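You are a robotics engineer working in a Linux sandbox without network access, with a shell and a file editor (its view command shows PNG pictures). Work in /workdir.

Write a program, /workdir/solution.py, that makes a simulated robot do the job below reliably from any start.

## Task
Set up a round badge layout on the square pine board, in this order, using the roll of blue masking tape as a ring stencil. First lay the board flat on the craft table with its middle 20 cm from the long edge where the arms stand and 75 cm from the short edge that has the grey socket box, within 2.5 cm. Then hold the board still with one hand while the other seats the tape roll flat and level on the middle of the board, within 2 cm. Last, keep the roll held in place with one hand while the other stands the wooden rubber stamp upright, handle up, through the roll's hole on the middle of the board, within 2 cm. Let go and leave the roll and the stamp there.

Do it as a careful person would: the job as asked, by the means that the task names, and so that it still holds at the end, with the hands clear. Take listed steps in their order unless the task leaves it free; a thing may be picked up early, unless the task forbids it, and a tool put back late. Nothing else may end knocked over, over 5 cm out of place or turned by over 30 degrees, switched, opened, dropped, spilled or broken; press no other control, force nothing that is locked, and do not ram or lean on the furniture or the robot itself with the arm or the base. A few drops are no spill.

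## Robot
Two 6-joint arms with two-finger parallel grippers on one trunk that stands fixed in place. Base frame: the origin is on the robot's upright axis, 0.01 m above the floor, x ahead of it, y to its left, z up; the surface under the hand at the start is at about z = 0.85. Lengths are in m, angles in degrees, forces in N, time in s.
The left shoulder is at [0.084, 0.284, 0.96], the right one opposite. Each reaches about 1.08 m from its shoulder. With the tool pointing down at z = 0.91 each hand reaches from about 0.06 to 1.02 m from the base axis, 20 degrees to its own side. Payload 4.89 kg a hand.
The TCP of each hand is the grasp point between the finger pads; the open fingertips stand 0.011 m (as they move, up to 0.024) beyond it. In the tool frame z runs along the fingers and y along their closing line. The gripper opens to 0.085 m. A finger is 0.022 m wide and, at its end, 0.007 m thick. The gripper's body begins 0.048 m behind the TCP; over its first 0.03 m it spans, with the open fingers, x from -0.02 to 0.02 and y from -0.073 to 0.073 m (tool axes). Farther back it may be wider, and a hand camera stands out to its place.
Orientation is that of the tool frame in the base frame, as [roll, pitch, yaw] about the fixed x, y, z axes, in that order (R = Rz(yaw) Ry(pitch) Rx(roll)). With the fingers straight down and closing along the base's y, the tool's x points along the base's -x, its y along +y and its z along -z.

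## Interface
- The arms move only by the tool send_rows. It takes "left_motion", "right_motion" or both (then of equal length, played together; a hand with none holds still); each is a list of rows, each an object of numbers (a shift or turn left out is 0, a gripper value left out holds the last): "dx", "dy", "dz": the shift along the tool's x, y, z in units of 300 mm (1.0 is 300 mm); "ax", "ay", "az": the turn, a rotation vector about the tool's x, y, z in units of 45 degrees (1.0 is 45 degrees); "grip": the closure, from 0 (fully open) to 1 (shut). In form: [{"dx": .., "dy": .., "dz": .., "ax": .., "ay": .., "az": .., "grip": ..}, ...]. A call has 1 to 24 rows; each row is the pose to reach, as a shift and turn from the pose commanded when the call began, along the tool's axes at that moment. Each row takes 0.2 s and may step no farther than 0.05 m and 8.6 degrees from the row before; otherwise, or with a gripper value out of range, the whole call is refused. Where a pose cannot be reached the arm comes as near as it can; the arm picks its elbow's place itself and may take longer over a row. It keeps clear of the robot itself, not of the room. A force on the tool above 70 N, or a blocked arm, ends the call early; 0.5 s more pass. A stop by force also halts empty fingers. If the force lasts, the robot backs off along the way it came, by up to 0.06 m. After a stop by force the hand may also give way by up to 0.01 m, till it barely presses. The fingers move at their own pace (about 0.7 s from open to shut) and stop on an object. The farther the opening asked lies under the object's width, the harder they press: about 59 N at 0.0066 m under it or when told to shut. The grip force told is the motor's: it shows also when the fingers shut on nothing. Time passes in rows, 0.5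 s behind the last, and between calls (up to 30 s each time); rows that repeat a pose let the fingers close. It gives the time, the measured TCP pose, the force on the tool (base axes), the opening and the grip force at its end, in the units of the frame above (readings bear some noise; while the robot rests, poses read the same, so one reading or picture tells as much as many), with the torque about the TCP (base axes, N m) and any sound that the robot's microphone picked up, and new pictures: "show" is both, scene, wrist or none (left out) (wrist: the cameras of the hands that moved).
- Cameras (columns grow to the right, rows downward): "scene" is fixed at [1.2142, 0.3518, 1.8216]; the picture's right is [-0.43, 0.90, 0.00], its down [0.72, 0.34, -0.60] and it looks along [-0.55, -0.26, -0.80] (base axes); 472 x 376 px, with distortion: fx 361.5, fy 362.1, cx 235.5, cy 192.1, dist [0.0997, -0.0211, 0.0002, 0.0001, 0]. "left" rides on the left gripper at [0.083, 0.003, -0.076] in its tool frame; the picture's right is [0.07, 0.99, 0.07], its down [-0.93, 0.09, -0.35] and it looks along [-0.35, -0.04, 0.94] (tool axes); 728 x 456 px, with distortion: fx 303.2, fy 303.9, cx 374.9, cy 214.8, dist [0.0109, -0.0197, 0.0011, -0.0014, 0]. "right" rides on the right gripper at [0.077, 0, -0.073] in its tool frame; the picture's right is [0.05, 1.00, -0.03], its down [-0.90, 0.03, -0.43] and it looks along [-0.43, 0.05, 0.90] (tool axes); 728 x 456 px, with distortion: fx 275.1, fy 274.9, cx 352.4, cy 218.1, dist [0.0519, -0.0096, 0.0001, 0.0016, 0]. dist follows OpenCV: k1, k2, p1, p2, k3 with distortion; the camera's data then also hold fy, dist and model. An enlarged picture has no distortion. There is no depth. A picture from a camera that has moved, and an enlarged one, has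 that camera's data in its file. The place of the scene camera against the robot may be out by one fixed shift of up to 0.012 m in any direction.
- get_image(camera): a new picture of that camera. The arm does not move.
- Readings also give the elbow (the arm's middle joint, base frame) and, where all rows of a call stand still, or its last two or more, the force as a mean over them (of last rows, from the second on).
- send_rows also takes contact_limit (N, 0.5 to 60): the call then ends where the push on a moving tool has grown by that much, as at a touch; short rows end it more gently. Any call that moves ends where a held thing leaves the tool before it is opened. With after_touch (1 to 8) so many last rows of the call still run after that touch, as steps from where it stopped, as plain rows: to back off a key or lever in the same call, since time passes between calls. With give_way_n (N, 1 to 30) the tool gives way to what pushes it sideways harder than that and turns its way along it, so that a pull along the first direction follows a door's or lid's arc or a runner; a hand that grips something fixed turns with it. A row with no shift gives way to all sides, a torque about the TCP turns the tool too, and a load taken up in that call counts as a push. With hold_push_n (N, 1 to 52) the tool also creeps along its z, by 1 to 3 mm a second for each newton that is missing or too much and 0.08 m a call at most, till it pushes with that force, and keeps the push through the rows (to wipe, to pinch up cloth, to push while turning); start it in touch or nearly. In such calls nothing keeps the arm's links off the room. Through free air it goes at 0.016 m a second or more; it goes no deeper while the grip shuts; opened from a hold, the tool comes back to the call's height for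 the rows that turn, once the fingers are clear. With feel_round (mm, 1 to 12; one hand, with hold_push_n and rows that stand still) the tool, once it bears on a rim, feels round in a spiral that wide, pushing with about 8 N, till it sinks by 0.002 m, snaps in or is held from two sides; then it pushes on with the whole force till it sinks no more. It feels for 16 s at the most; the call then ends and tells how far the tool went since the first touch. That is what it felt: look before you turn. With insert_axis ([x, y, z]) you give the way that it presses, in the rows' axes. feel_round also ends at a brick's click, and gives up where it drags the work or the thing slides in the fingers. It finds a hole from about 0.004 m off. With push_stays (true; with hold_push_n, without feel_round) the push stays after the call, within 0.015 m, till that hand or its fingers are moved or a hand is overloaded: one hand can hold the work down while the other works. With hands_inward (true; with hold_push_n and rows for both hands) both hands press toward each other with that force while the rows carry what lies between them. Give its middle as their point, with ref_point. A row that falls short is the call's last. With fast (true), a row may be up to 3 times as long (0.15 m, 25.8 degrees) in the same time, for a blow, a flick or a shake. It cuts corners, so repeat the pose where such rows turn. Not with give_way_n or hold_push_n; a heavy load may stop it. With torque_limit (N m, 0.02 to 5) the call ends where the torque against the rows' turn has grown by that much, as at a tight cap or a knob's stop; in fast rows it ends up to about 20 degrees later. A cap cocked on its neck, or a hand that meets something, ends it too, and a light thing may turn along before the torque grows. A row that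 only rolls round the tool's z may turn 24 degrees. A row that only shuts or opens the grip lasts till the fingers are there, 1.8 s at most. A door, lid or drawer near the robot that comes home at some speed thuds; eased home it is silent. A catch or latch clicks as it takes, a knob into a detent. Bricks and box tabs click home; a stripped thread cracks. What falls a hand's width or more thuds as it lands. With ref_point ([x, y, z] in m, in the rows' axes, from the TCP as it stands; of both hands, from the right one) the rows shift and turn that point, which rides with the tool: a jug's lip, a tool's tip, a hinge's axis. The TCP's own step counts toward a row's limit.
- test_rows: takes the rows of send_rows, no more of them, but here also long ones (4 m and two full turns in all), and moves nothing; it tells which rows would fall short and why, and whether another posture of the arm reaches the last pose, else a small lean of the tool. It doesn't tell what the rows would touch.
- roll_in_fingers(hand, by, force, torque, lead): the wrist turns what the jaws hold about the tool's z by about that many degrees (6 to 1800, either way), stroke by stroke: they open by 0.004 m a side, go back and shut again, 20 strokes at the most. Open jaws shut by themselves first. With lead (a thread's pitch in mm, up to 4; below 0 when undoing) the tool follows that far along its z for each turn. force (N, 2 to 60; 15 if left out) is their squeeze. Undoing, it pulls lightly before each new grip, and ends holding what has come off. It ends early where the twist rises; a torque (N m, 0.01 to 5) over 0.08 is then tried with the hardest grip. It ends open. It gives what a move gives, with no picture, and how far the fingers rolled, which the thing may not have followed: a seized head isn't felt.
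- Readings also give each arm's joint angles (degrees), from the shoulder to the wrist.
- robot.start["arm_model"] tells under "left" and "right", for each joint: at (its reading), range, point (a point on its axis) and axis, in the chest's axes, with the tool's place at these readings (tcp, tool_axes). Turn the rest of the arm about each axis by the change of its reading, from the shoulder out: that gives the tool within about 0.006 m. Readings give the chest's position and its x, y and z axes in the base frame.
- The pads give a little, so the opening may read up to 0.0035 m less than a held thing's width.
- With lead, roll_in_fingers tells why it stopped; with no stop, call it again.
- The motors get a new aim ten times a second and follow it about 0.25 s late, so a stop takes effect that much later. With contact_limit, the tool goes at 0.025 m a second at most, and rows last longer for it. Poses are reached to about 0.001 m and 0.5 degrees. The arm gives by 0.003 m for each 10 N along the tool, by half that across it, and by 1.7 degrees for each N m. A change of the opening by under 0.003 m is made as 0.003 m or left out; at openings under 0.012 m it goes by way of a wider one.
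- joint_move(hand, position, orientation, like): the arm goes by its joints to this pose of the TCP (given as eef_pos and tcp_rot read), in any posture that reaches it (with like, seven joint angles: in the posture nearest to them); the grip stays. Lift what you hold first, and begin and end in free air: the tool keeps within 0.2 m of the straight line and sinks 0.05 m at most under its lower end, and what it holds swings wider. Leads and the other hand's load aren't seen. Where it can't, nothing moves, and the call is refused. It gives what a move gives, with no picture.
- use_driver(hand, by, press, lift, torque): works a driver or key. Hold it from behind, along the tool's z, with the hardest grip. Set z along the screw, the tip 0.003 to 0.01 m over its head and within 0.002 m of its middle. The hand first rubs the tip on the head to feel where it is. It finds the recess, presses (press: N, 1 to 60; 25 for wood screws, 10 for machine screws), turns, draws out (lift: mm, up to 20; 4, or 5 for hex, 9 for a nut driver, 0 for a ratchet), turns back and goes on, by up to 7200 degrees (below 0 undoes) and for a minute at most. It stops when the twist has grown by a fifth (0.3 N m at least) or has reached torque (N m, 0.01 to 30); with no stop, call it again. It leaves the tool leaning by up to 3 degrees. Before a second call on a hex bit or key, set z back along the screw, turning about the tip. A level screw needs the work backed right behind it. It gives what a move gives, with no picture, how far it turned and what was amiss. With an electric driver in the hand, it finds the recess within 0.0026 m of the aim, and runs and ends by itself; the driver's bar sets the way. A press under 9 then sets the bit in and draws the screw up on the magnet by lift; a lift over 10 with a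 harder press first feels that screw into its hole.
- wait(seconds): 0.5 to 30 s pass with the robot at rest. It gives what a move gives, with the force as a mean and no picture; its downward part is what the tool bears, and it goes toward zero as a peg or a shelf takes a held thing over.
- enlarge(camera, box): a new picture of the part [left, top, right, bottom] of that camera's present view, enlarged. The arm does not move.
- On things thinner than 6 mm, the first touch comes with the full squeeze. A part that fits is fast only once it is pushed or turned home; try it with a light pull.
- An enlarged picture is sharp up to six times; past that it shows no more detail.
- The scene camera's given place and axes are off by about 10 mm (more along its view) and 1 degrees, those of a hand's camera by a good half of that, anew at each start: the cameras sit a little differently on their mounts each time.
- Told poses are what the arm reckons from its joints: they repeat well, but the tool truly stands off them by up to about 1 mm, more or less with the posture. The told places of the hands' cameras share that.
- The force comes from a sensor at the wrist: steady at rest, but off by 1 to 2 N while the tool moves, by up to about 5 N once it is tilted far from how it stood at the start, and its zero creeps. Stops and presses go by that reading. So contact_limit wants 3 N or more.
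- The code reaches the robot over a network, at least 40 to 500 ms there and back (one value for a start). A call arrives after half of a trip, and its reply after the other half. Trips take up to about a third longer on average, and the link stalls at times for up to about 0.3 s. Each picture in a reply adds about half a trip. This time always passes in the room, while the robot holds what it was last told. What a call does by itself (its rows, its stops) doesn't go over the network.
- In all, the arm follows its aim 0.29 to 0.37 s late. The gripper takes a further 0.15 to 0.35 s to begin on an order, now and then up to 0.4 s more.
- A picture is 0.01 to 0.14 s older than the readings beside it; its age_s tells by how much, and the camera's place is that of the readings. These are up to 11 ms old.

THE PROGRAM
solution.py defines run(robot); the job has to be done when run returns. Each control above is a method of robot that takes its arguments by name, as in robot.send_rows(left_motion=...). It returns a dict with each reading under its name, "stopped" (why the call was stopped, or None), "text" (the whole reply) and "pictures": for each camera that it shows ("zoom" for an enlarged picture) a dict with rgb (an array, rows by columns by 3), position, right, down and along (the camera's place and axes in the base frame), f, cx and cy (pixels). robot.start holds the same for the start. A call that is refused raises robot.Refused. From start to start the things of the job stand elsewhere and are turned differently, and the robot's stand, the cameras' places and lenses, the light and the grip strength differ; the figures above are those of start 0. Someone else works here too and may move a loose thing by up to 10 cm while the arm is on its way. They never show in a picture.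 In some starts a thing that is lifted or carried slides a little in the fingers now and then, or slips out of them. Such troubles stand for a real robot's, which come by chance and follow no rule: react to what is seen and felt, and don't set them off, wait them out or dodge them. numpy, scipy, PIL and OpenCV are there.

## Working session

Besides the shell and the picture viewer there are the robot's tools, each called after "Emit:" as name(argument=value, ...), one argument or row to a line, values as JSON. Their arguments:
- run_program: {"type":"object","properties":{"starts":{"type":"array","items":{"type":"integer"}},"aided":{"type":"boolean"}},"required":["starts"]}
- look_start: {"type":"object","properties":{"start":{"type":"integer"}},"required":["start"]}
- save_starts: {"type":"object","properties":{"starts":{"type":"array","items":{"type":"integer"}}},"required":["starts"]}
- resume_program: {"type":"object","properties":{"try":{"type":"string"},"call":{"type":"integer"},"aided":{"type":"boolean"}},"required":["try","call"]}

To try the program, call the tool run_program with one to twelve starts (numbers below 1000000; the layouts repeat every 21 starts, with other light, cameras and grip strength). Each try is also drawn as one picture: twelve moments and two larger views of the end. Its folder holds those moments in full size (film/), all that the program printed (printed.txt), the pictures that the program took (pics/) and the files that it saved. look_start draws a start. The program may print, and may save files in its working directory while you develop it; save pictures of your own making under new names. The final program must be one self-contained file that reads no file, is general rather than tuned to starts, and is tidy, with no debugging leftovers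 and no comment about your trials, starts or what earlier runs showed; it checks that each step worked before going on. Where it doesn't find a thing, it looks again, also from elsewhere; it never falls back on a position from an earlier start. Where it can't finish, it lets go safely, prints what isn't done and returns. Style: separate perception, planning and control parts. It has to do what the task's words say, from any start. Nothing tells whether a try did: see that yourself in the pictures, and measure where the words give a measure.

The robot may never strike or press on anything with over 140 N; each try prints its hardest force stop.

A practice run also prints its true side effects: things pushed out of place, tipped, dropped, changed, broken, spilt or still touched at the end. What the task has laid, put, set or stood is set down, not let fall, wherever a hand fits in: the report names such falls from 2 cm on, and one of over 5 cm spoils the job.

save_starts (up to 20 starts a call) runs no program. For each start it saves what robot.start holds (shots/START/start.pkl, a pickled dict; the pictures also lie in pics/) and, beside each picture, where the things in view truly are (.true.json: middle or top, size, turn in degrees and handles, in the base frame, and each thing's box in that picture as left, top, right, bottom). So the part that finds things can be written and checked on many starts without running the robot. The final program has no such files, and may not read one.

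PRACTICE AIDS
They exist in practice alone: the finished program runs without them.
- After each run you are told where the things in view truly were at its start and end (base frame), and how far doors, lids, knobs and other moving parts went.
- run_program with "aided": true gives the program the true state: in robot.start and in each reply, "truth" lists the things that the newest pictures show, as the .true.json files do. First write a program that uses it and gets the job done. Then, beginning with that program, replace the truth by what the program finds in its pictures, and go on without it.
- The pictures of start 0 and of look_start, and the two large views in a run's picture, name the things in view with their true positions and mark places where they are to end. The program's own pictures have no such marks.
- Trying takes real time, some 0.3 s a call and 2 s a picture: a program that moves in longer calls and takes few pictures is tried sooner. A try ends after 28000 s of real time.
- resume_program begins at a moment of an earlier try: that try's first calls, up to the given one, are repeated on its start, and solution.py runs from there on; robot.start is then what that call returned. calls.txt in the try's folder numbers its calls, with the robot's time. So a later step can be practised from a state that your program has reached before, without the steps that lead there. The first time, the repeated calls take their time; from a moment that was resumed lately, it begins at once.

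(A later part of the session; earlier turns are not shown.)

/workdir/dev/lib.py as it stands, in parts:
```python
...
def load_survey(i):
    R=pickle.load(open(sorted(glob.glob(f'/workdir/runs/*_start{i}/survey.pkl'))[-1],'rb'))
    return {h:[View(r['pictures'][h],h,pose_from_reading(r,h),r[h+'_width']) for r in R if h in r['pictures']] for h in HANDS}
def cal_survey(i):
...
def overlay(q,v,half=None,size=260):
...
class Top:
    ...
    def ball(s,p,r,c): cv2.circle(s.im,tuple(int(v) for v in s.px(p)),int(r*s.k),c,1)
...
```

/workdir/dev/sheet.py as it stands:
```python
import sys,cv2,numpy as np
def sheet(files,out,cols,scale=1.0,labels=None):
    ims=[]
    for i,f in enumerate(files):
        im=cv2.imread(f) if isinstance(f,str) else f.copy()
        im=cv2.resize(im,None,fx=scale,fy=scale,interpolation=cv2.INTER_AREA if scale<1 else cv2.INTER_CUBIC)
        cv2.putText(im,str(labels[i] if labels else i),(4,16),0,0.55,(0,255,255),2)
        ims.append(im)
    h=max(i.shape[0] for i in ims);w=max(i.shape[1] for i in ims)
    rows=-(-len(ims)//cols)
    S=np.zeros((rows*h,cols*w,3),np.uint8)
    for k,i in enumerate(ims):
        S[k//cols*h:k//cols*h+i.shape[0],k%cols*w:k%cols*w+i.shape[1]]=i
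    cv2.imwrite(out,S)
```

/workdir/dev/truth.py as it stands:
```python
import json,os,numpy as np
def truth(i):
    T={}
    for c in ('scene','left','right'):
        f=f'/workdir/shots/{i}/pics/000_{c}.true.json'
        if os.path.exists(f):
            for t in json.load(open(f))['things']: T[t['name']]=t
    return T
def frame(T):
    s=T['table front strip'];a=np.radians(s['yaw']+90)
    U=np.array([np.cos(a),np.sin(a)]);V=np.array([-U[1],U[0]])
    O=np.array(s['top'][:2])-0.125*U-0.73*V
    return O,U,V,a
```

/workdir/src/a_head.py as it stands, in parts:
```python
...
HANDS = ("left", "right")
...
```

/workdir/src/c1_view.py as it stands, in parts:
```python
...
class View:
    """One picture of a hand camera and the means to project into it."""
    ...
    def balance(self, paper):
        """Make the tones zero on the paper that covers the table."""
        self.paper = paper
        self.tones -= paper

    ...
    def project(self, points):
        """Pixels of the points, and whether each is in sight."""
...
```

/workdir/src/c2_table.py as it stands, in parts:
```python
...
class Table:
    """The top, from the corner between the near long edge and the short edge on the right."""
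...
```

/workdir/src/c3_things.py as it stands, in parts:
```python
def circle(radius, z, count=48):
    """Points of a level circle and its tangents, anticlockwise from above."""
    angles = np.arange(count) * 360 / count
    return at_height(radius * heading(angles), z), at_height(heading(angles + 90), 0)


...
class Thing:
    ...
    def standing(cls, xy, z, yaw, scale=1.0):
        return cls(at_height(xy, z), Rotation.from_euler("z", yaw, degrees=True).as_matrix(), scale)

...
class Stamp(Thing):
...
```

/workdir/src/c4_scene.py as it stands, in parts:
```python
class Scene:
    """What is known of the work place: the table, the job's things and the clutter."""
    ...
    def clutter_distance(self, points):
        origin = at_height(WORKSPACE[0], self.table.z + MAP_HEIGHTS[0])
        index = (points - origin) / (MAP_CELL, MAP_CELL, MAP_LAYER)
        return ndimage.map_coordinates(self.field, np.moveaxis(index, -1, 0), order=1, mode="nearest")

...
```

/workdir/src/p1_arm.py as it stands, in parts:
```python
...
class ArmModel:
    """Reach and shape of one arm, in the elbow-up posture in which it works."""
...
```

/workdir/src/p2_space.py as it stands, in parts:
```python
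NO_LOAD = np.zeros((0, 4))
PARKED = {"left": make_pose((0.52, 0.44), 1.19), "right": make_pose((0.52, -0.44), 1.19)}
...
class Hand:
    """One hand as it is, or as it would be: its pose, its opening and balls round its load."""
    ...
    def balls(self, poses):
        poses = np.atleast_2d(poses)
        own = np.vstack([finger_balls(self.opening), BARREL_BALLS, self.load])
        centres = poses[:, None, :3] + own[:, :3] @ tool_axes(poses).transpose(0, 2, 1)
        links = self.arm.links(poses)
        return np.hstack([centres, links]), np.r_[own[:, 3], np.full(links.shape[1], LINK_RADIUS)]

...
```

Emit:
run_program(
  starts=[0,1,2,3,4,6,7,8,9,10,11,14],
  aided=true,
)

```text
start 0: the program ran to its end; ended at 220 s after 83 calls; force stops 0; side effects: none; picture: runs/015_start0/film.png
truly, at the start (base frame, m): square pine plaque middle [0.699, 0.506, 0.856], turned -178.0 degrees; table front strip top [0.682, 0.07, 0.85], turned -85.0 degrees; masking tape middle [0.627, -0.156, 0.863], turned 164.0 degrees; rubber stamp middle [0.79, -0.175, 0.889], turned -97.0 degrees; wide flat glue brush middle [0.886, 0.19, 0.856], turned 62.0 degrees; short speckled paper offcut middle [0.906, 0.597, 0.85], its own corners [[0.956, 0.574, 0.85], [0.873, 0.62, 0.85], [0.855, 0.618, 0.85], [0.951, 0.564, 0.85]], 100% lying open
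truly, at the end (base frame, m): square pine plaque middle [0.745, 0.093, 0.856], turned -173.0 degrees; table front strip top [0.682, 0.07, 0.85], turned -85.0 degrees; masking tape middle [0.743, 0.092, 0.875], turned 164.0 degrees; rubber stamp middle [0.743, 0.091, 0.901], turned -87.0 degrees

start 1: the program ran to its end; ended at 306 s after 121 calls; force stops 0; side effects: none; picture: runs/015_start1/film.png
truly, at the start (base frame, m): square pine plaque middle [0.738, 0.362, 0.858], turned 164.0 degrees; table front strip top [0.747, 0.007, 0.852], turned -92.0 degrees; masking tape middle [0.751, -0.222, 0.865], turned 112.0 degrees; rubber stamp middle [0.755, -0.399, 0.891], turned -93.0 degrees
truly, at the end (base frame, m): square pine plaque middle [0.822, 0.015, 0.858], turned 178.0 degrees; table front strip top [0.747, 0.007, 0.852], turned -92.0 degrees; masking tape middle [0.822, 0.015, 0.877], turned 113.0 degrees; rubber stamp middle [0.82, 0.016, 0.903], turned -2.0 degrees
truly, parts that move: heat tool switch slides from 0 (shut) to 9 (open) mm: 0 at the start, 0 to 0 on the way, 0 at the end

start 2: the program ran to its end; ended at 130 s after 51 calls; force stops 0; side effects: blue tape is still touched; plaque is still touched; picture: runs/015_start2/film.png
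truly, at the start (base frame, m): square pine plaque middle [0.726, 0.272, 0.873], turned 102.0 degrees; table front strip top [0.731, 0.052, 0.867], turned -89.0 degrees; masking tape middle [0.71, -0.248, 0.88], turned -101.0 degrees; rubber stamp middle [0.754, -0.442, 0.906], turned -70.0 degrees
truly, at the end (base frame, m): square pine plaque middle [0.805, 0.073, 0.873], turned 115.0 degrees; table front strip top [0.731, 0.052, 0.867], turned -89.0 degrees; masking tape middle [0.802, 0.074, 0.898], turned -95.0 degrees; rubber stamp middle [0.754, -0.442, 0.906], turned -70.0 degrees; wide flat glue brush middle [0.973, 0.134, 0.874], turned 79.0 degrees; tea tin middle [1.074, 0.077, 0.924], turned 141.0 degrees; lid middle [1.074, 0.077, 0.974], turned 141.0 degrees; big white glue bottle middle [0.913, 0.461, 0.961], turned -49.0 degrees; dark blue felt squeegee middle [0.944, -0.214, 0.87], turned -126.0 degrees; round paint brush middle [1.015, -0.142, 0.875], turned -15.0 degrees; paint stir stick middle [1.077, -0.063, 0.869], turned -76.0 degrees; glue bottle nozzle cap middle [0.913, 0.461, 1.07], turned -49.0 degrees; papered cheese box lid middle [1.182, 0.29, 0.882], turned -89.0 degrees; clear glue cup middle [1.191, 0.02, 0.898], turned -109.0 degrees; steel teaspoon middle [1.127, -0.164, 0.939], turned -109.0 degrees; white tea mug middle [1.149, -0.147, 0.927], turned -95.0 degrees
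truly, parts that move: heat tool switch slides from 0 (shut) to 9 (open) mm: 0 at the start, 0 to 0 on the way, 0 at the end
Not done: the tape roll does not come down on the board

start 3: the program ran to its end; ended at 234 s after 89 calls; force stops 0; side effects: blue tape is still touched; picture: runs/015_start3/film.png
truly, at the start (base frame, m): square pine plaque middle [0.667, 0.289, 0.871], turned 7.0 degrees; table front strip top [0.675, 0.055, 0.865], turned -92.0 degrees; masking tape middle [0.75, -0.138, 0.877], turned 19.0 degrees; rubber stamp middle [0.735, -0.31, 0.904], turned -75.0 degrees; stain bottle nozzle cap middle [0.609, -0.43, 1.041], turned 68.0 degrees; brown stain squeeze bottle middle [0.612, -0.432, 0.945], turned 68.0 degrees; wide flat glue brush middle [0.868, 0.205, 0.871], turned 22.0 degrees; lid middle [0.72, 0.585, 0.978], turned 123.0 degrees; tea tin middle [0.72, 0.585, 0.925], turned 123.0 degrees
truly, at the end (base frame, m): square pine plaque middle [0.753, 0.069, 0.871], turned -5.0 degrees; table front strip top [0.675, 0.055, 0.865], turned -92.0 degrees; masking tape middle [0.752, 0.068, 0.889], turned 20.0 degrees; rubber stamp middle [0.752, 0.067, 0.916], turned 15.0 degrees; wide flat glue brush middle [0.868, 0.205, 0.871], turned 22.0 degrees; paint stir stick middle [0.982, -0.079, 0.866], turned -114.0 degrees; round paint brush middle [0.951, -0.15, 0.872], turned -17.0 degrees; dark blue felt squeegee middle [0.936, -0.25, 0.867], turned -74.0 degrees; steel teaspoon middle [1.072, -0.166, 0.936], turned -106.0 degrees; white tea mug middle [1.094, -0.147, 0.924], turned -92.0 degrees; clear glue cup middle [1.15, 0.055, 0.896], turned -105.0 degrees
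truly, parts that move: heat tool switch slides from 0 (shut) to 9 (open) mm: 0 at the start, 0 to 0 on the way, 0 at the end
Not done: the stamp is off the board's middle

start 4: the program ran to its end; ended at 230 s after 93 calls; force stops 0; side effects: none; picture: runs/015_start4/film.png
truly, at the start (base frame, m): square pine plaque middle [0.805, 0.446, 0.861], turned 71.0 degrees; table front strip top [0.705, 0.103, 0.855], turned -85.0 degrees; masking tape middle [0.785, -0.261, 0.867], turned -98.0 degrees; rubber stamp middle [0.676, -0.414, 0.894], turned -97.0 degrees; mug middle [0.678, -0.092, 0.906], turned -137.0 degrees; lid middle [0.613, 0.59, 0.958], turned -130.0 degrees; tea tin middle [0.613, 0.59, 0.909], turned -130.0 degrees
truly, at the end (base frame, m): square pine plaque middle [0.777, 0.127, 0.861], turned 94.0 degrees; table front strip top [0.705, 0.103, 0.855], turned -85.0 degrees; masking tape middle [0.778, 0.127, 0.879], turned -98.0 degrees; rubber stamp middle [0.773, 0.126, 0.906], turned -77.0 degrees; lid middle [0.613, 0.59, 0.958], turned -130.0 degrees; tea tin middle [0.613, 0.59, 0.909], turned -130.0 degrees; wood stain tin middle [0.668, 0.756, 0.914], turned -45.0 degrees

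start 6: the program ran to its end; ended at 207 s after 87 calls; force stops 0; side effects: none; picture: runs/015_start6/film.png
truly, at the start (base frame, m): square pine plaque middle [0.727, 0.267, 0.861], turned -86.0 degrees; table front strip top [0.736, 0.07, 0.855], turned -85.0 degrees; masking tape middle [0.842, -0.15, 0.867], turned -1.0 degrees; rubber stamp middle [0.775, -0.375, 0.894], turned -86.0 degrees
truly, at the end (base frame, m): square pine plaque middle [0.801, 0.094, 0.861], turned -83.0 degrees; table front strip top [0.736, 0.07, 0.855], turned -85.0 degrees; masking tape middle [0.801, 0.092, 0.879], turned -2.0 degrees; rubber stamp middle [0.8, 0.091, 0.906], turned -66.0 degrees; lid middle [0.859, 0.526, 0.962], turned 110.0 degrees; glue bottle nozzle cap middle [0.918, -0.502, 1.057], turned 95.0 degrees
truly, parts that move: heat tool switch slides from 0 (shut) to 9 (open) mm: 0 at the start, 0 to 0 on the way, 0 at the end

start 7: the program ran to its end; ended at 203 s after 83 calls; force stops 0; side effects: blue tape is still touched; stamp is still touched; picture: runs/015_start7/film.png
truly, at the start (base frame, m): square pine plaque middle [0.733, 0.268, 0.874], turned 89.0 degrees; table front strip top [0.725, -0.044, 0.868], turned -93.0 degrees; masking tape middle [0.802, -0.504, 0.881], turned -94.0 degrees; rubber stamp middle [0.711, -0.543, 0.907], turned -97.0 degrees; mug middle [0.677, -0.282, 0.919], turned -113.0 degrees
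truly, at the end (base frame, m): square pine plaque middle [0.792, -0.03, 0.874], turned 93.0 degrees; table front strip top [0.725, -0.044, 0.868], turned -93.0 degrees; masking tape middle [0.791, -0.03, 0.893], turned -94.0 degrees; rubber stamp middle [0.787, -0.033, 0.939], turned -6.0 degrees; wide flat glue brush middle [0.909, 0.043, 0.874], turned 81.0 degrees; mug middle [0.677, -0.282, 0.919], turned -113.0 degrees; clear glue cup middle [1.109, -0.049, 0.899], turned -143.0 degrees; round paint brush middle [0.997, -0.254, 0.876], turned -18.0 degrees; paint stir stick middle [1.079, -0.181, 0.87], turned -93.0 degrees; dark blue felt squeegee middle [0.936, -0.328, 0.871], turned -156.0 degrees; white tea mug middle [1.133, -0.271, 0.927], turned -61.0 degrees; steel teaspoon middle [1.123, -0.298, 0.94], turned -75.0 degrees
truly, parts that move: heat tool switch slides from 0 (shut) to 9 (open) mm: 0 at the start, 0 to 0 on the way, 0 at the end
Not done: the stamp does not come down on the board

start 8: the program ran to its end; ended at 256 s after 94 calls; force stops 0; side effects: none; picture: runs/015_start8/film.png
truly, at the start (base frame, m): 
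truly, at the end (base frame, m): square pine plaque middle [0.773, -0.029, 0.858], turned 107.0 degrees; table front strip top [0.697, -0.042, 0.852], turned -94.0 degrees; masking tape middle [0.773, -0.029, 0.877], turned 94.0 degrees; rubber stamp middle [0.772, -0.029, 0.903], turned -67.0 degrees; glue bottle nozzle cap middle [0.688, -0.382, 1.055], turned -16.0 degrees; big white glue bottle middle [0.688, -0.382, 0.946], turned -16.0 degrees; mug middle [0.795, 0.523, 0.901], turned -8.0 degrees
truly, parts that move: heat tool switch slides from 0 (shut) to 9 (open) mm: 0 at the start, 0 to 0 on the way, 0 at the end

start 9: the program ran to its end; ended at 234 s after 83 calls; force stops 0; side effects: none; picture: runs/015_start9/film.png
truly, at the start (base frame, m): square pine plaque middle [0.796, 0.382, 0.87], turned -179.0 degrees; table front strip top [0.744, 0.008, 0.864], turned -88.0 degrees; masking tape middle [0.723, -0.326, 0.876], turned -35.0 degrees; rubber stamp middle [0.775, -0.45, 0.903], turned -74.0 degrees; stain bottle nozzle cap middle [0.787, -0.166, 1.04], turned 133.0 degrees; brown stain squeeze bottle middle [0.789, -0.164, 0.944], turned 133.0 degrees; dark blue felt squeegee middle [0.945, -0.223, 0.866], turned -95.0 degrees
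truly, at the end (base frame, m): square pine plaque middle [0.807, 0.029, 0.87], turned -179.0 degrees; table front strip top [0.744, 0.008, 0.864], turned -88.0 degrees; masking tape middle [0.807, 0.027, 0.888], turned -36.0 degrees; rubber stamp middle [0.806, 0.025, 0.915], turned -25.0 degrees; lid middle [0.669, 0.649, 0.972], turned 139.0 degrees; tea tin middle [0.669, 0.649, 0.921], turned 139.0 degrees; stain bottle nozzle cap middle [0.787, -0.166, 1.04], turned 133.0 degrees
truly, parts that move: heat tool switch slides from 0 (shut) to 9 (open) mm: 0 at the start, 0 to 0 on the way, 0 at the end

start 10: the program ran to its end; ended at 174 s after 71 calls; force stops 0; side effects: blue tape is still touched; picture: runs/015_start10/film.png
truly, at the start (base frame, m): square pine plaque middle [0.771, 0.35, 0.859], turned 88.0 degrees; table front strip top [0.682, 0.01, 0.853], turned -94.0 degrees; masking tape middle [0.637, -0.156, 0.865], turned -127.0 degrees; rubber stamp middle [0.723, -0.578, 0.892], turned -113.0 degrees; dark blue felt squeegee middle [0.872, -0.281, 0.855], turned -82.0 degrees
truly, at the end (base frame, m): square pine plaque middle [0.747, 0.024, 0.859], turned 84.0 degrees; table front strip top [0.682, 0.01, 0.853], turned -94.0 degrees; masking tape middle [0.746, 0.023, 0.877], turned -125.0 degrees; rubber stamp middle [0.732, -0.224, 0.892], turned -75.0 degrees; dark blue felt squeegee middle [0.872, -0.281, 0.855], turned -82.0 degrees; wide flat glue brush middle [0.924, 0.08, 0.859], turned 35.0 degrees; round paint brush middle [0.949, -0.206, 0.86], turned -20.0 degrees; steel teaspoon middle [1.058, -0.216, 0.924], turned -103.0 degrees; white tea mug middle [1.079, -0.197, 0.912], turned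 -89.0 degrees; paint stir stick middle [1.067, -0.145, 0.854], turned -83.0 degrees; craft heat tool middle [0.971, -0.491, 0.878], turned 176.0 degrees; heat tool switch middle [0.994, -0.493, 0.909], slid to 0.0 (shut 0.0, open 0.009); clear glue cup middle [1.114, -0.072, 0.884], turned -123.0 degrees; paint bottle cap middle [1.156, -0.287, 0.94], turned 171.0 degrees; craft paint bottle middle [1.156, -0.287, 0.897], turned 171.0 degrees
truly, parts that move: heat tool switch slides from 0 (shut) to 9 (open) mm: 0 at the start, 0 to 0 on the way, 0 at the end
Not done: stopped in row 21 (right hand): the held thing left the tool; the commanded pose is now the measured one

start 11: the program ran to its end; ended at 201 s after 80 calls; force stops 0; side effects: none; picture: runs/015_start11/film.png
truly, at the start (base frame, m): square pine plaque middle [0.737, 0.461, 0.867], turned 74.0 degrees; table front strip top [0.693, 0.051, 0.861], turned -87.0 degrees; masking tape middle [0.647, -0.177, 0.873], turned -35.0 degrees; rubber stamp middle [0.659, -0.488, 0.9], turned -80.0 degrees; glue stick middle [0.675, -0.341, 0.909], turned 170.0 degrees; ink bottle cap middle [0.831, -0.187, 0.985], turned -76.0 degrees; black ink bottle middle [0.831, -0.187, 0.925], turned -76.0 degrees
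truly, at the end (base frame, m): square pine plaque middle [0.775, 0.075, 0.867], turned 110.0 degrees; table front strip top [0.693, 0.051, 0.861], turned -87.0 degrees; masking tape middle [0.773, 0.074, 0.885], turned -35.0 degrees; rubber stamp middle [0.772, 0.072, 0.912], turned -81.0 degrees; glue stick middle [0.675, -0.341, 0.909], turned 170.0 degrees; lid middle [0.665, 0.788, 0.968], turned 115.0 degrees; ink bottle cap middle [0.831, -0.187, 0.985], turned -76.0 degrees
truly, parts that move: heat tool switch slides from 0 (shut) to 9 (open) mm: 0 at the start, 0 to 0 on the way, 0 at the end

start 14: the program ran to its end; ended at 183 s after 73 calls; force stops 0; side effects: stain bottle/cap is still touched; picture: runs/015_start14/film.png
truly, at the start (base frame, m): square pine plaque middle [0.717, 0.204, 0.866], turned -141.0 degrees; table front strip top [0.747, 0.08, 0.86], turned -83.0 degrees; masking tape middle [0.736, -0.226, 0.872], turned 14.0 degrees; rubber stamp middle [0.863, -0.441, 0.899], turned -79.0 degrees; glue bottle nozzle cap middle [0.906, -0.137, 1.062], turned -80.0 degrees; glue stick middle [0.884, -0.296, 0.908], turned 47.0 degrees; big white glue bottle middle [0.906, -0.137, 0.954], turned -80.0 degrees; stain bottle nozzle cap middle [0.649, 0.455, 1.036], turned -80.0 degrees; brown stain squeeze bottle middle [0.645, 0.454, 0.94], turned -80.0 degrees
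truly, at the end (base frame, m): square pine plaque middle [0.812, 0.101, 0.866], turned -138.0 degrees; table front strip top [0.747, 0.08, 0.86], turned -83.0 degrees; masking tape middle [0.809, 0.1, 0.884], turned 14.0 degrees; rubber stamp middle [0.863, -0.441, 0.899], turned -79.0 degrees; wide flat glue brush middle [0.934, 0.244, 0.866], turned 60.0 degrees; big white glue bottle middle [0.906, -0.137, 0.954], turned -80.0 degrees; brown stain squeeze bottle middle [0.646, 0.454, 0.94], turned -81.0 degrees; glue bottle nozzle cap middle [0.906, -0.137, 1.062], turned -80.0 degrees; stain bottle nozzle cap middle [0.65, 0.454, 1.036], turned -81.0 degrees; clear glue cup middle [1.162, 0.142, 0.891], turned -64.0 degrees; round paint brush middle [1.05, -0.082, 0.867], turned -9.0 degrees; paint stir stick middle [1.127, -0.006, 0.862], turned -81.0 degrees; papered cheese box lid middle [1.169, 0.366, 0.875], turned -83.0 degrees; steel teaspoon middle [1.171, -0.08, 0.931], turned -97.0 degrees; dark blue felt squeegee middle [1.067, -0.181, 0.862], turned -84.0 degrees; white tea mug middle [1.19, -0.059, 0.919], turned -83.0 degrees
truly, parts that move: heat tool switch slides from 0 (shut) to 9 (open) mm: 0 at the start, 0 to 0 on the way, 0 at the end
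Not done: the tape roll is not under the holding hand
```

```bash
cd /workdir
cat > dev/lg.sh <<'E'
#!/bin/bash
# lg.sh run_start pattern
sed -e 's/  */ /g' -e 's/stopped in row/STOP/' -e 's/(.* hand): the force on.*//' -e "s/{'contact_limit': \([0-9.]*\)}/CL\1/" -e 's/, /,/g' /workdir/runs/$1/log.txt | cut -c1-190
E
chmod +x dev/lg.sh
for s in 2 7 14; do echo == $s; dev/lg.sh 015_start$s | tail -9; done; echo == 10;  dev/lg.sh 015_start10 | tail -7; for s in 0 1 2 3 4 6 7 8 9 10 11 14; do echo "== $s: $(grep -hE '^(SEE|ROUTE|CONTRA v.. True|TOUCH [-0-9])' runs/015_start$s/log.txt | sed -e 's/\[[^]]*\] yaw [-0-9]* //' -e 's/tilt 0 age 0//' -e 's/SEE //' -e 's/tape //' -e 's/  */ /g' -e 's/TOUCH /T/' -e 's/err //'| tr '\n' '|')"; done
```

```text
== 2
TOUCH None
 #48 t120.3 r n3 g1.0 [ 0.673 -0.278 0.897 -50. 0. 0.1 ] w0.0183 F[0.8,0.0,0.2] T[-0.05,0.07,0.02] oF8.0 
 #49 t122.0 r n4 g [ 0.673 -0.279 0.922 -50. 0. -0.1 ] w0.0183 F[1.2,0.1,-1.3] T[-0.05,0.21,0.0] oF7.6 
 #50 t128.2 r n19 g [ 0.768 0.044 0.936 -50. -0.2 0.6 ] w0.016 F[1.7,-1.4,2.1] T[0.14,0.05,-0.04] oF7.6 
 #51 t129.7 r n17 g CL4.5 [ 0.769 0.044 0.937 -49.9 0. -0. ] w0.016 F[0.1,0.3,0.4] T[-0.03,-0.09,0.01] oF7.1 STOP 3 
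TOUCH 27.5
TROUBLE in bring the tape roll does not come down on the board
TROUBLE in seat_roll the tape roll does not come down on the board
cpu 14.649712937
== 7
 #80 t191.4 r n4 g [ 0.712 -0.544 0.96 -0.2 -20.1 -0.1 ] w0.0307 F[-0.4,-0.3,0.4] T[0.04,-0.04,0.02] oF7.7 
ROUTE cost 0.0 max 1.3 end 1.3
 #81 t198.0 r n24 g [ 0.792 -0.207 1.012 65.8 -21.1 0.1 ] w0.0307 F[-0.7,-1.7,0.1] T[0.21,-0.13,0.02] oF7.5 
 #82 t201.0 r n11 g [ 0.79 -0.032 0.99 90. -19.8 -0.1 ] w0.0305 F[-1.1,-1.9,-0.3] T[0.27,-0.21,-0.05] oF7.3 
 #83 t203.4 r n20 g CL4.5 [ 0.791 -0.033 0.965 89.9 -19.8 -0.1 ] w0.0305 F[-0.5,-1.2,1.6] T[0.19,-0.15,-0.05] oF7.8 STOP 9 
TOUCH 17.3
TROUBLE in bring the stamp does not come down on the board
TROUBLE in stand_stamp the stamp does not come down on the board
cpu 16.032164456999997
== 14
hold left tape roll 
park right
 #71 t175.6 r n21 g [ 0.517 -0.439 1.188 -0.4 0. 0.4 ] w0.046 F[-0.3,-0.2,-0.5] T[0.03,-0.03,0.0] oF0.2 
 #72 t178.3 l n9 g [ 0.809 0.16 0.964 0.3 -0.1 -42.2 ] w0.0 F[1.2,-1.2,0.5] T[0.13,0.14,-0.07] oF-0.5 
 #73 t182.9 l n19 g CL4.5 [ 0.809 0.16 0.919 -0.3 -0.6 -42.1 ] w0.0 F[1.2,-1.8,0.9] T[0.24,0.14,-0.08] oF-0.4 
TOUCH None
TROUBLE in hold the tape roll is not under the holding hand
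TROUBLE in stand_stamp the tape roll is not under the holding hand
cpu 16.151827373
== 10
 #69 t166.8 r n3 g1.0 [ 0.723 -0.578 0.922 -19.9 -10.3 -0.1 ] w0.0311 F[0.1,0.6,1.1] T[-0.12,-0.16,0.03] oF9.0 
 #70 t168.4 r n4 g [ 0.723 -0.578 0.947 -19.9 -10.2 -0.1 ] w0.0311 F[-0.8,-0.6,-1.2] T[0.08,-0.13,0.0] oF7.3 
ROUTE cost 0.0 max 1.0 end 1.0
 #71 t174.3 r n24 g [ 0.744 -0.189 0.988 47.4 -11.7 -0.1 ] w0.0 F[-1.2,0.0,-0.5] T[0.02,-0.17,-0.01] oF7.3 STOP 21 (right hand): the held thing left the tool; the commanded pose is now the m
TROUBLE in bring STOP 21 (right hand): the held thing left the tool; the commanded pose is now the measured one
TROUBLE in stand_stamp STOP 21 (right hand): the held thing left the tool; the commanded pose is now the measured one
cpu 17.025400334
== 0: T0.5|v19 board s0.993 q1.00 [ 19.9 -147.4] 1d tilt 0 age 5|T0.2|v20 roll s1.004 q1.00 [-0.2 -0.8] 0d tilt 0 age 12|T-0.3|v21 roll s1.002 q1.00 [115.6 248.2] 0d tilt 0 age 21|T-1.4|v22 roll s1.002 q1.00 [115.6 248.1] 0d tilt 0 age 29|v23 stamp s0.987 q0.89 [-2.4 1.1] 0d tilt 0 age 34|T0.2|v24 stamp s0.993 q0.85 [-47.1 266.2] 9d tilt 0 age 44|
== 1: T0.3|CONTRA v18 True board s0.995 q1.00 [-74.9 50.1] 1d |v19 board s0.991 q1.00 [-0.3 -0.1] 0d |T0.6|v21 board s0.992 q1.00 [-0.2 0.5] -0d |T0.5|v23 board s0.994 q1.00 [0.2 0. ] -0d tilt 0 age 2|v25 board s0.993 q1.00 [110.2 1.6] 4d tilt 0 age 5|T-0.2|v27 board s0.993 q0.99 [110.7 10.8] 4d tilt 0 age 15|T-0.9|v28 roll s1.004 q1.00 [-0.5 0.1] 0d tilt 0 age 6|T-0.2|v29 roll s1.003 q1.00 [ 70.3 237.3] 0d tilt 0 age 15|T-1.0|v30 roll s1.003 q1.00 [ 70.5 237.5] 0d tilt 0 age 24|v31 stamp s0.977 q0.74 [ 0.4 -1.1] 0d tilt 0 age 28|ROUTE cost 0.0 max 2.6 end 2.6|T0.1|v32 stamp s0.993 q0.84 [ 65. 415.6] 90d tilt 0 age 39|
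== 2: T-0.7|v19 board s0.990 q1.00 [-0.6 0.7] -0d |T-1.2|v20 roll s0.996 q1.00 [-1.1 -0.5] 0d |T27.5|
== 3: T-1.3|v19 board s0.983 q0.99 [0.2 0.2] 0d |T-1.5|v21 board s0.983 q1.00 [0.7 0.6] -0d |T-1.9|v22 roll s0.994 q1.00 [-0.4 0.5] 0d |T-0.2|v23 roll s0.995 q1.00 [-0. 0.3] 0d |T-2.7|v24 roll s0.996 q1.00 [0. 0.4] 0d |v25 stamp s0.978 q0.79 [0.9 0.6] 1d |ROUTE cost 0.0 max 1.7 end 1.7|T0.3|v26 stamp NOT FOUND|v27 stamp s1.042 q0.71 [ 76.1 -16.8] 70d |
== 4: T-0.3|v19 board s0.989 q1.00 [ 0.6 -0.2] -0d tilt 0 age 2|T-1.0|v20 roll s1.003 q1.00 [-0.5 -0.5] 0d tilt 0 age 9|v21 roll s0.999 q1.00 [ 51.5 -56.9] 0d tilt 0 age 15|v22 roll s1.001 q1.00 [ 51.4 -56.7] 0d tilt 0 age 17|T0.2|v23 roll s1.000 q1.00 [ -8.4 387.5] 0d tilt 0 age 28|T-1.9|v24 roll s1.002 q1.00 [ -8. 387.8] 0d tilt 0 age 37|v25 stamp s0.975 q0.81 [ 3.6 -0.2] 2d tilt 0 age 41|ROUTE cost 0.0 max 1.6 end 1.6|T0.3|v26 stamp s0.995 q0.84 [ 95.7 539.3] 18d tilt 0 age 52|
== 6: T0.3|v19 board s0.991 q1.00 [-0.3 -0. ] 0d tilt 0 age 2|T-0.1|v21 board s0.992 q1.00 [61.3 10.8] 0d tilt 0 age 5|T-0.2|v22 roll s1.000 q1.00 [-0.2 -0.2] 0d tilt 0 age 2|ROUTE cost 0.0 max 1.4 end 1.4|T0.2|v23 roll s0.998 q1.00 [-41.3 241.8] 0d tilt 0 age 11|T-1.2|v24 roll s0.999 q1.00 [-40.9 242. ] 0d tilt 0 age 18|v25 stamp s0.971 q0.65 [ 1.5 -0.8] -3d tilt 0 age 21|ROUTE cost 0.0 max 1.6 end 1.6|T0.5|v26 stamp s0.988 q0.90 [ 25.1 465.6] 19d tilt 0 age 32|
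== 7: T1.2|v19 board s0.993 q1.00 [1.1 1.3] 0d |T1.5|v21 board s0.993 q1.00 [-0.4 0.5] 0d |T0.3|v22 roll s1.005 q1.00 [-0.1 -0.5] 0d |ROUTE cost 0.0 max 2.6 end 2.6|T2.8|v23 roll s1.004 q1.00 [-0.1 -0. ] 0d |T-0.6|v24 roll s1.003 q1.00 [-0.5 0.3] 0d |v25 stamp s0.984 q0.70 [ 2.8 -0.8] -1d |ROUTE cost 0.0 max 1.3 end 1.3|T17.3|
== 8: T-0.2|v19 board s0.992 q1.00 [-0.1 -0.2] -0d |T-0.2|v21 board s0.991 q1.00 [0.2 0.9] 0d tilt 0 age 2|T-0.5|v22 roll s1.001 q1.00 [-0.8 0.9] 0d tilt 0 age 3|T15.1|v23 roll s1.003 q1.00 [-54.6 14.7] 0d tilt 0 age 7|v24 roll s1.002 q1.00 [-54.6 14. ] 0d tilt 0 age 9|ROUTE cost 0.0 max 15.7 end 15.7|T-0.2|v25 roll s1.001 q1.00 [-25.4 204.2] 0d tilt 0 age 18|T-1.7|v26 roll s1.000 q1.00 [-0.5 0.5] 0d tilt 0 age 5|v27 stamp s0.979 q0.81 [0.3 0.2] -0d tilt 0 age 8|ROUTE cost 0.0 max 1.1 end 1.1|T0.1|v28 stamp s0.992 q0.93 [118.9 224.1] 9d tilt 0 age 17|
== 9: T-0.3|v19 board s0.987 q1.00 [ 0.4 -1. ] -0d |T-1.4|v20 roll s1.001 q1.00 [-0.7 0.6] 0d |T0.1|v21 roll s1.000 q1.00 [-0.7 0.8] 0d |T-2.1|v22 roll s1.000 q1.00 [-0.6 -0.3] 0d |v23 stamp s0.977 q0.78 [1.3 0.4] 5d |T0.2|v24 stamp s0.988 q0.85 [0.2 0.5] 0d |
== 10: T-1.9|v19 board s0.986 q1.00 [ 0.3 -0.5] -0d |T-2.4|v20 roll s1.001 q1.00 [-0.7 0.7] 0d |T3.6|v21 roll s1.000 q1.00 [-0.6 0.1] 0d |T-3.3|v22 roll s0.999 q1.00 [-0.1 -0.3] 0d |v23 stamp s0.983 q0.78 [ 0.5 -0.6] 0d |ROUTE cost 0.0 max 1.0 end 1.0|
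== 11: T-0.1|v19 board s0.989 q1.00 [0.4 0.3] -0d |T-0.5|v20 roll s1.000 q1.00 [ 0.4 -0.2] 0d |T-0.1|v21 roll s1.000 q1.00 [0.1 0.5] 0d |T-1.6|v22 roll s1.000 q1.00 [ 0. -0.3] 0d |v23 stamp s0.985 q0.85 [ 1.4 -1.1] -1d |ROUTE cost 0.0 max 2.5 end 2.5|T-0.1|v24 stamp s0.988 q0.96 [ 0.2 -0.9] -0d |
== 14: T10.6|v18 board s0.994 q0.99 [-0.9 -0.7] 0d |T-0.9|v20 board s0.996 q0.96 [-0.3 -0.3] -0d |T-1.1|v22 board s0.994 q0.96 [-0.4 0.6] 0d |T-1.6|v23 roll s1.004 q1.00 [ 0.2 -0.5] 0d |T-0.1|v24 roll s1.001 q1.00 [0.2 0. ] 0d |
```

```bash
cd /workdir/dev; ls ../runs/015_start2/film | tr '\n' ' '; cat >> lib.py <<'E'
def dbg(run):
    D=pickle.load(open(f'/workdir/runs/{run}/dbg.pkl','rb'))
    def view(k):
        d=D['views'][k];v=View(d['picture'],d['hand'],d['pose'],d['opening']);v.place,v.axes=d['place'],d['axes']
        if d['paper'] is not None: v.balance(d['paper'])
        v.hidden=np.unpackbits(d['hidden'],axis=1)[:,:v.rgb.shape[1]];v.truth=d['truth'];v.call=d['call'];return v
    D['view']=view;return D
def ends(run):
    f=cv2.imread(f'/workdir/runs/{run}/film.png');return f[600:]
E
cat > t.py <<'E'
from lib import *
sheet([ends(f'015_start{i}') for i in (2,7,14)],'../view/a.png',1,1,[2,7,14])
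E
python t.py
```

```text
00_0s.png 01_14s.png 02_23s.png 03_36s.png 04_42s.png 05_64s.png 06_70s.png 07_89s.png 08_98s.png 09_113s.png 10_120s.png 11_130s.png 
```

View /workdir/view/a.png

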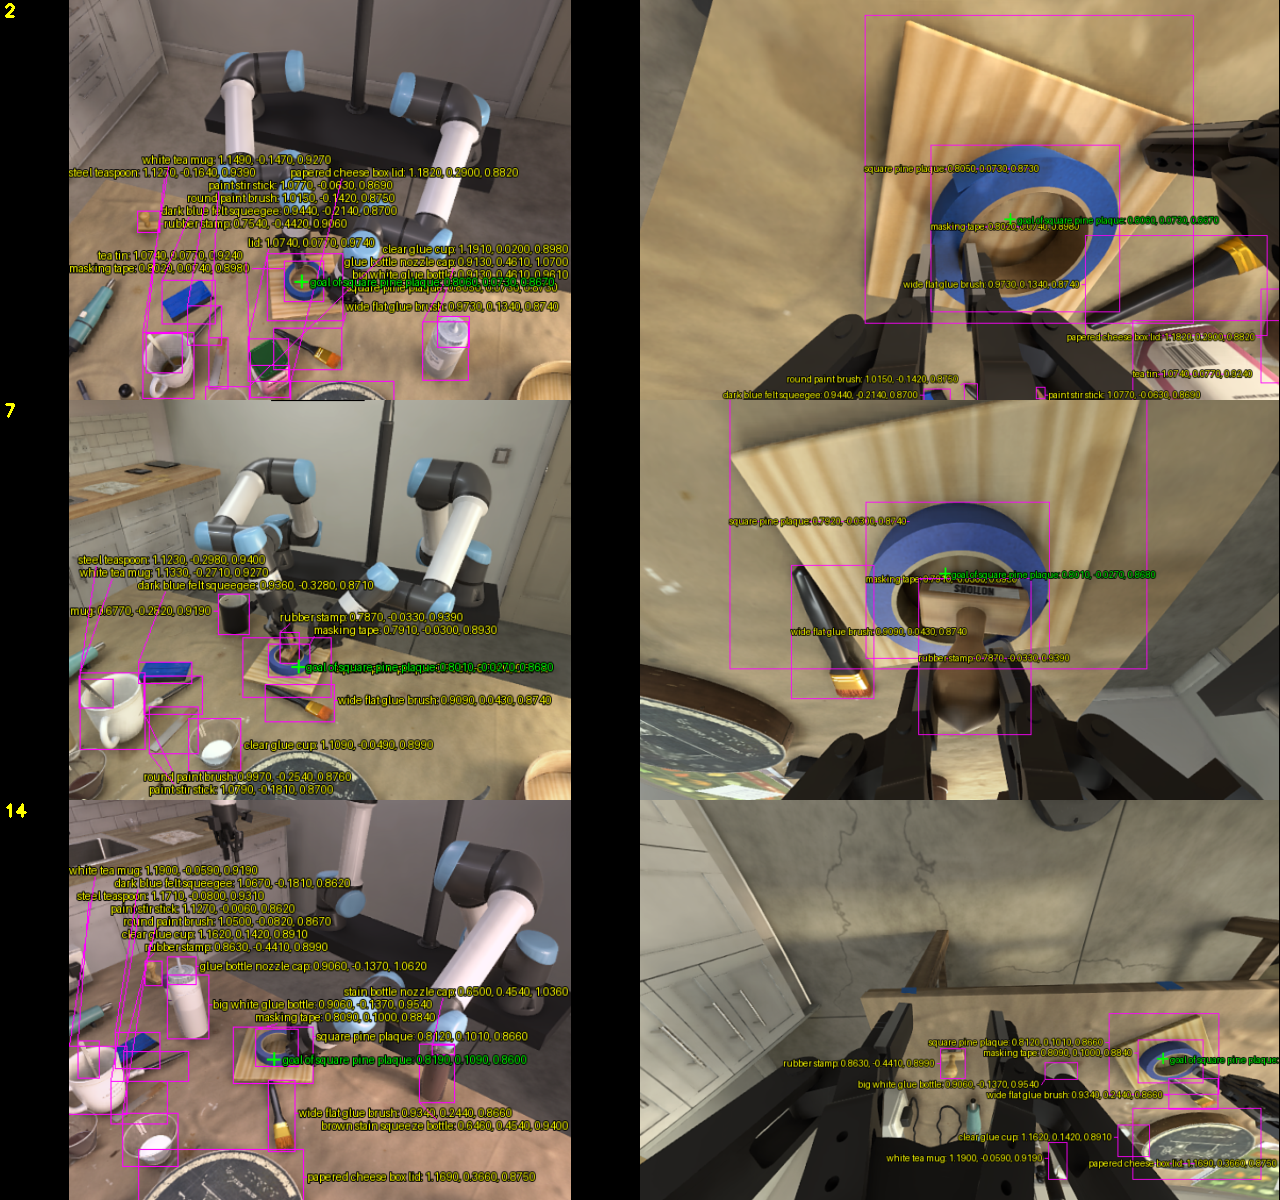

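```bash
cd /workdir/dev; cat >> lib.py <<'E'
def dbg_scene(D):
    t,th,H=D['scene'][0];return Scene(Table(**t),{globals()[k]:globals()[k](**q) for k,q in th.items()},H),{h:Hand(h,ArmModel(D['start'],h),PARKED[h],.085,NO_LOAD) for h in HANDS}
E
cat > t.py <<'E'
from lib import *
D=dbg('015_start14');sc,H=dbg_scene(D)
T=Top(sc,600,(.45,-.3),(1.1,.8));p=np.array([0.809,0.16,0.919,-0.3,-0.6,-42.1]);h=replace(H['left'],opening=0)
C,R=h.balls(p)
for c,r in zip(C[0],R): T.ball(c,r,(0,0,255))
T.ball([.649,.455],.0275,(0,0,0))
print(np.c_[C[0],sc.clutter_distance(C[0])-R][-11:])
st=pickle.load(open('/workdir/shots/14/start.pkl','rb'));v=View(st['pictures']['scene'],'left',p,0)
im=cv2.imread(sorted(glob.glob('/workdir/runs/015_start14/film/*'))[-1]);k=2*472/im.shape[1];im=cv2.resize(im,None,fx=k,fy=k)
for c,r in zip(C[0],R): cv2.circle(im,tuple(int(x) for x in v.project(c)[0]*2),int(2*r*v.focal[0]/((c-v.place)@v.axes[:,2])),(0,255,0),1)
sheet([T.im,im[100:600,350:]],'../view/a.png',2,1)
E
python t.py
```

```text
[[0.768  0.3203 1.1001 0.1257]
 [0.7281 0.3184 1.1017 0.1082]
 [0.6882 0.3164 1.1032 0.0962]
 [0.7062 0.3576 1.1025 0.0706]
 [0.7042 0.3977 1.1025 0.0437]
 [0.7022 0.4379 1.1025 0.0296]
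 [0.7006 0.4714 1.1025 0.0303]
 [0.6592 0.4492 1.1228 0.0329]
 [0.6168 0.4471 1.1431 0.0538]
 [0.5745 0.4451 1.1634 0.0856]
 [0.525  0.4426 1.1871 0.1316]]
```

View /workdir/view/a.png

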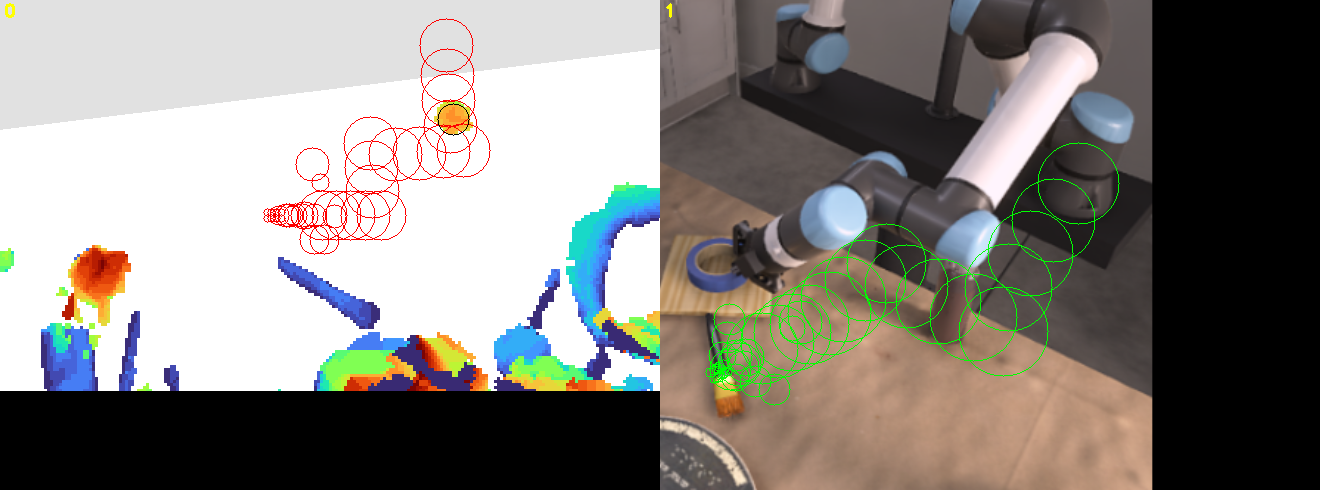

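```bash
cd /workdir/dev; cat > t.py <<'E'
from lib import *
ims=[]
for i,k in ((7,25),(4,25),(6,25),(0,23),(9,23),(3,25),(3,26),(3,27)):
    D=dbg(f'015_start{i}');v=D['view'](k);t=v.truth['rubber stamp']
    q=Stamp.standing(t['centre'][:2],t['foot_top_z'][0],t['yaw']);ims.append(overlay(q,v,size=330))
sheet(ims,'../view/a.png',4,1)
E
python t.py
```

```text
(no output)
```

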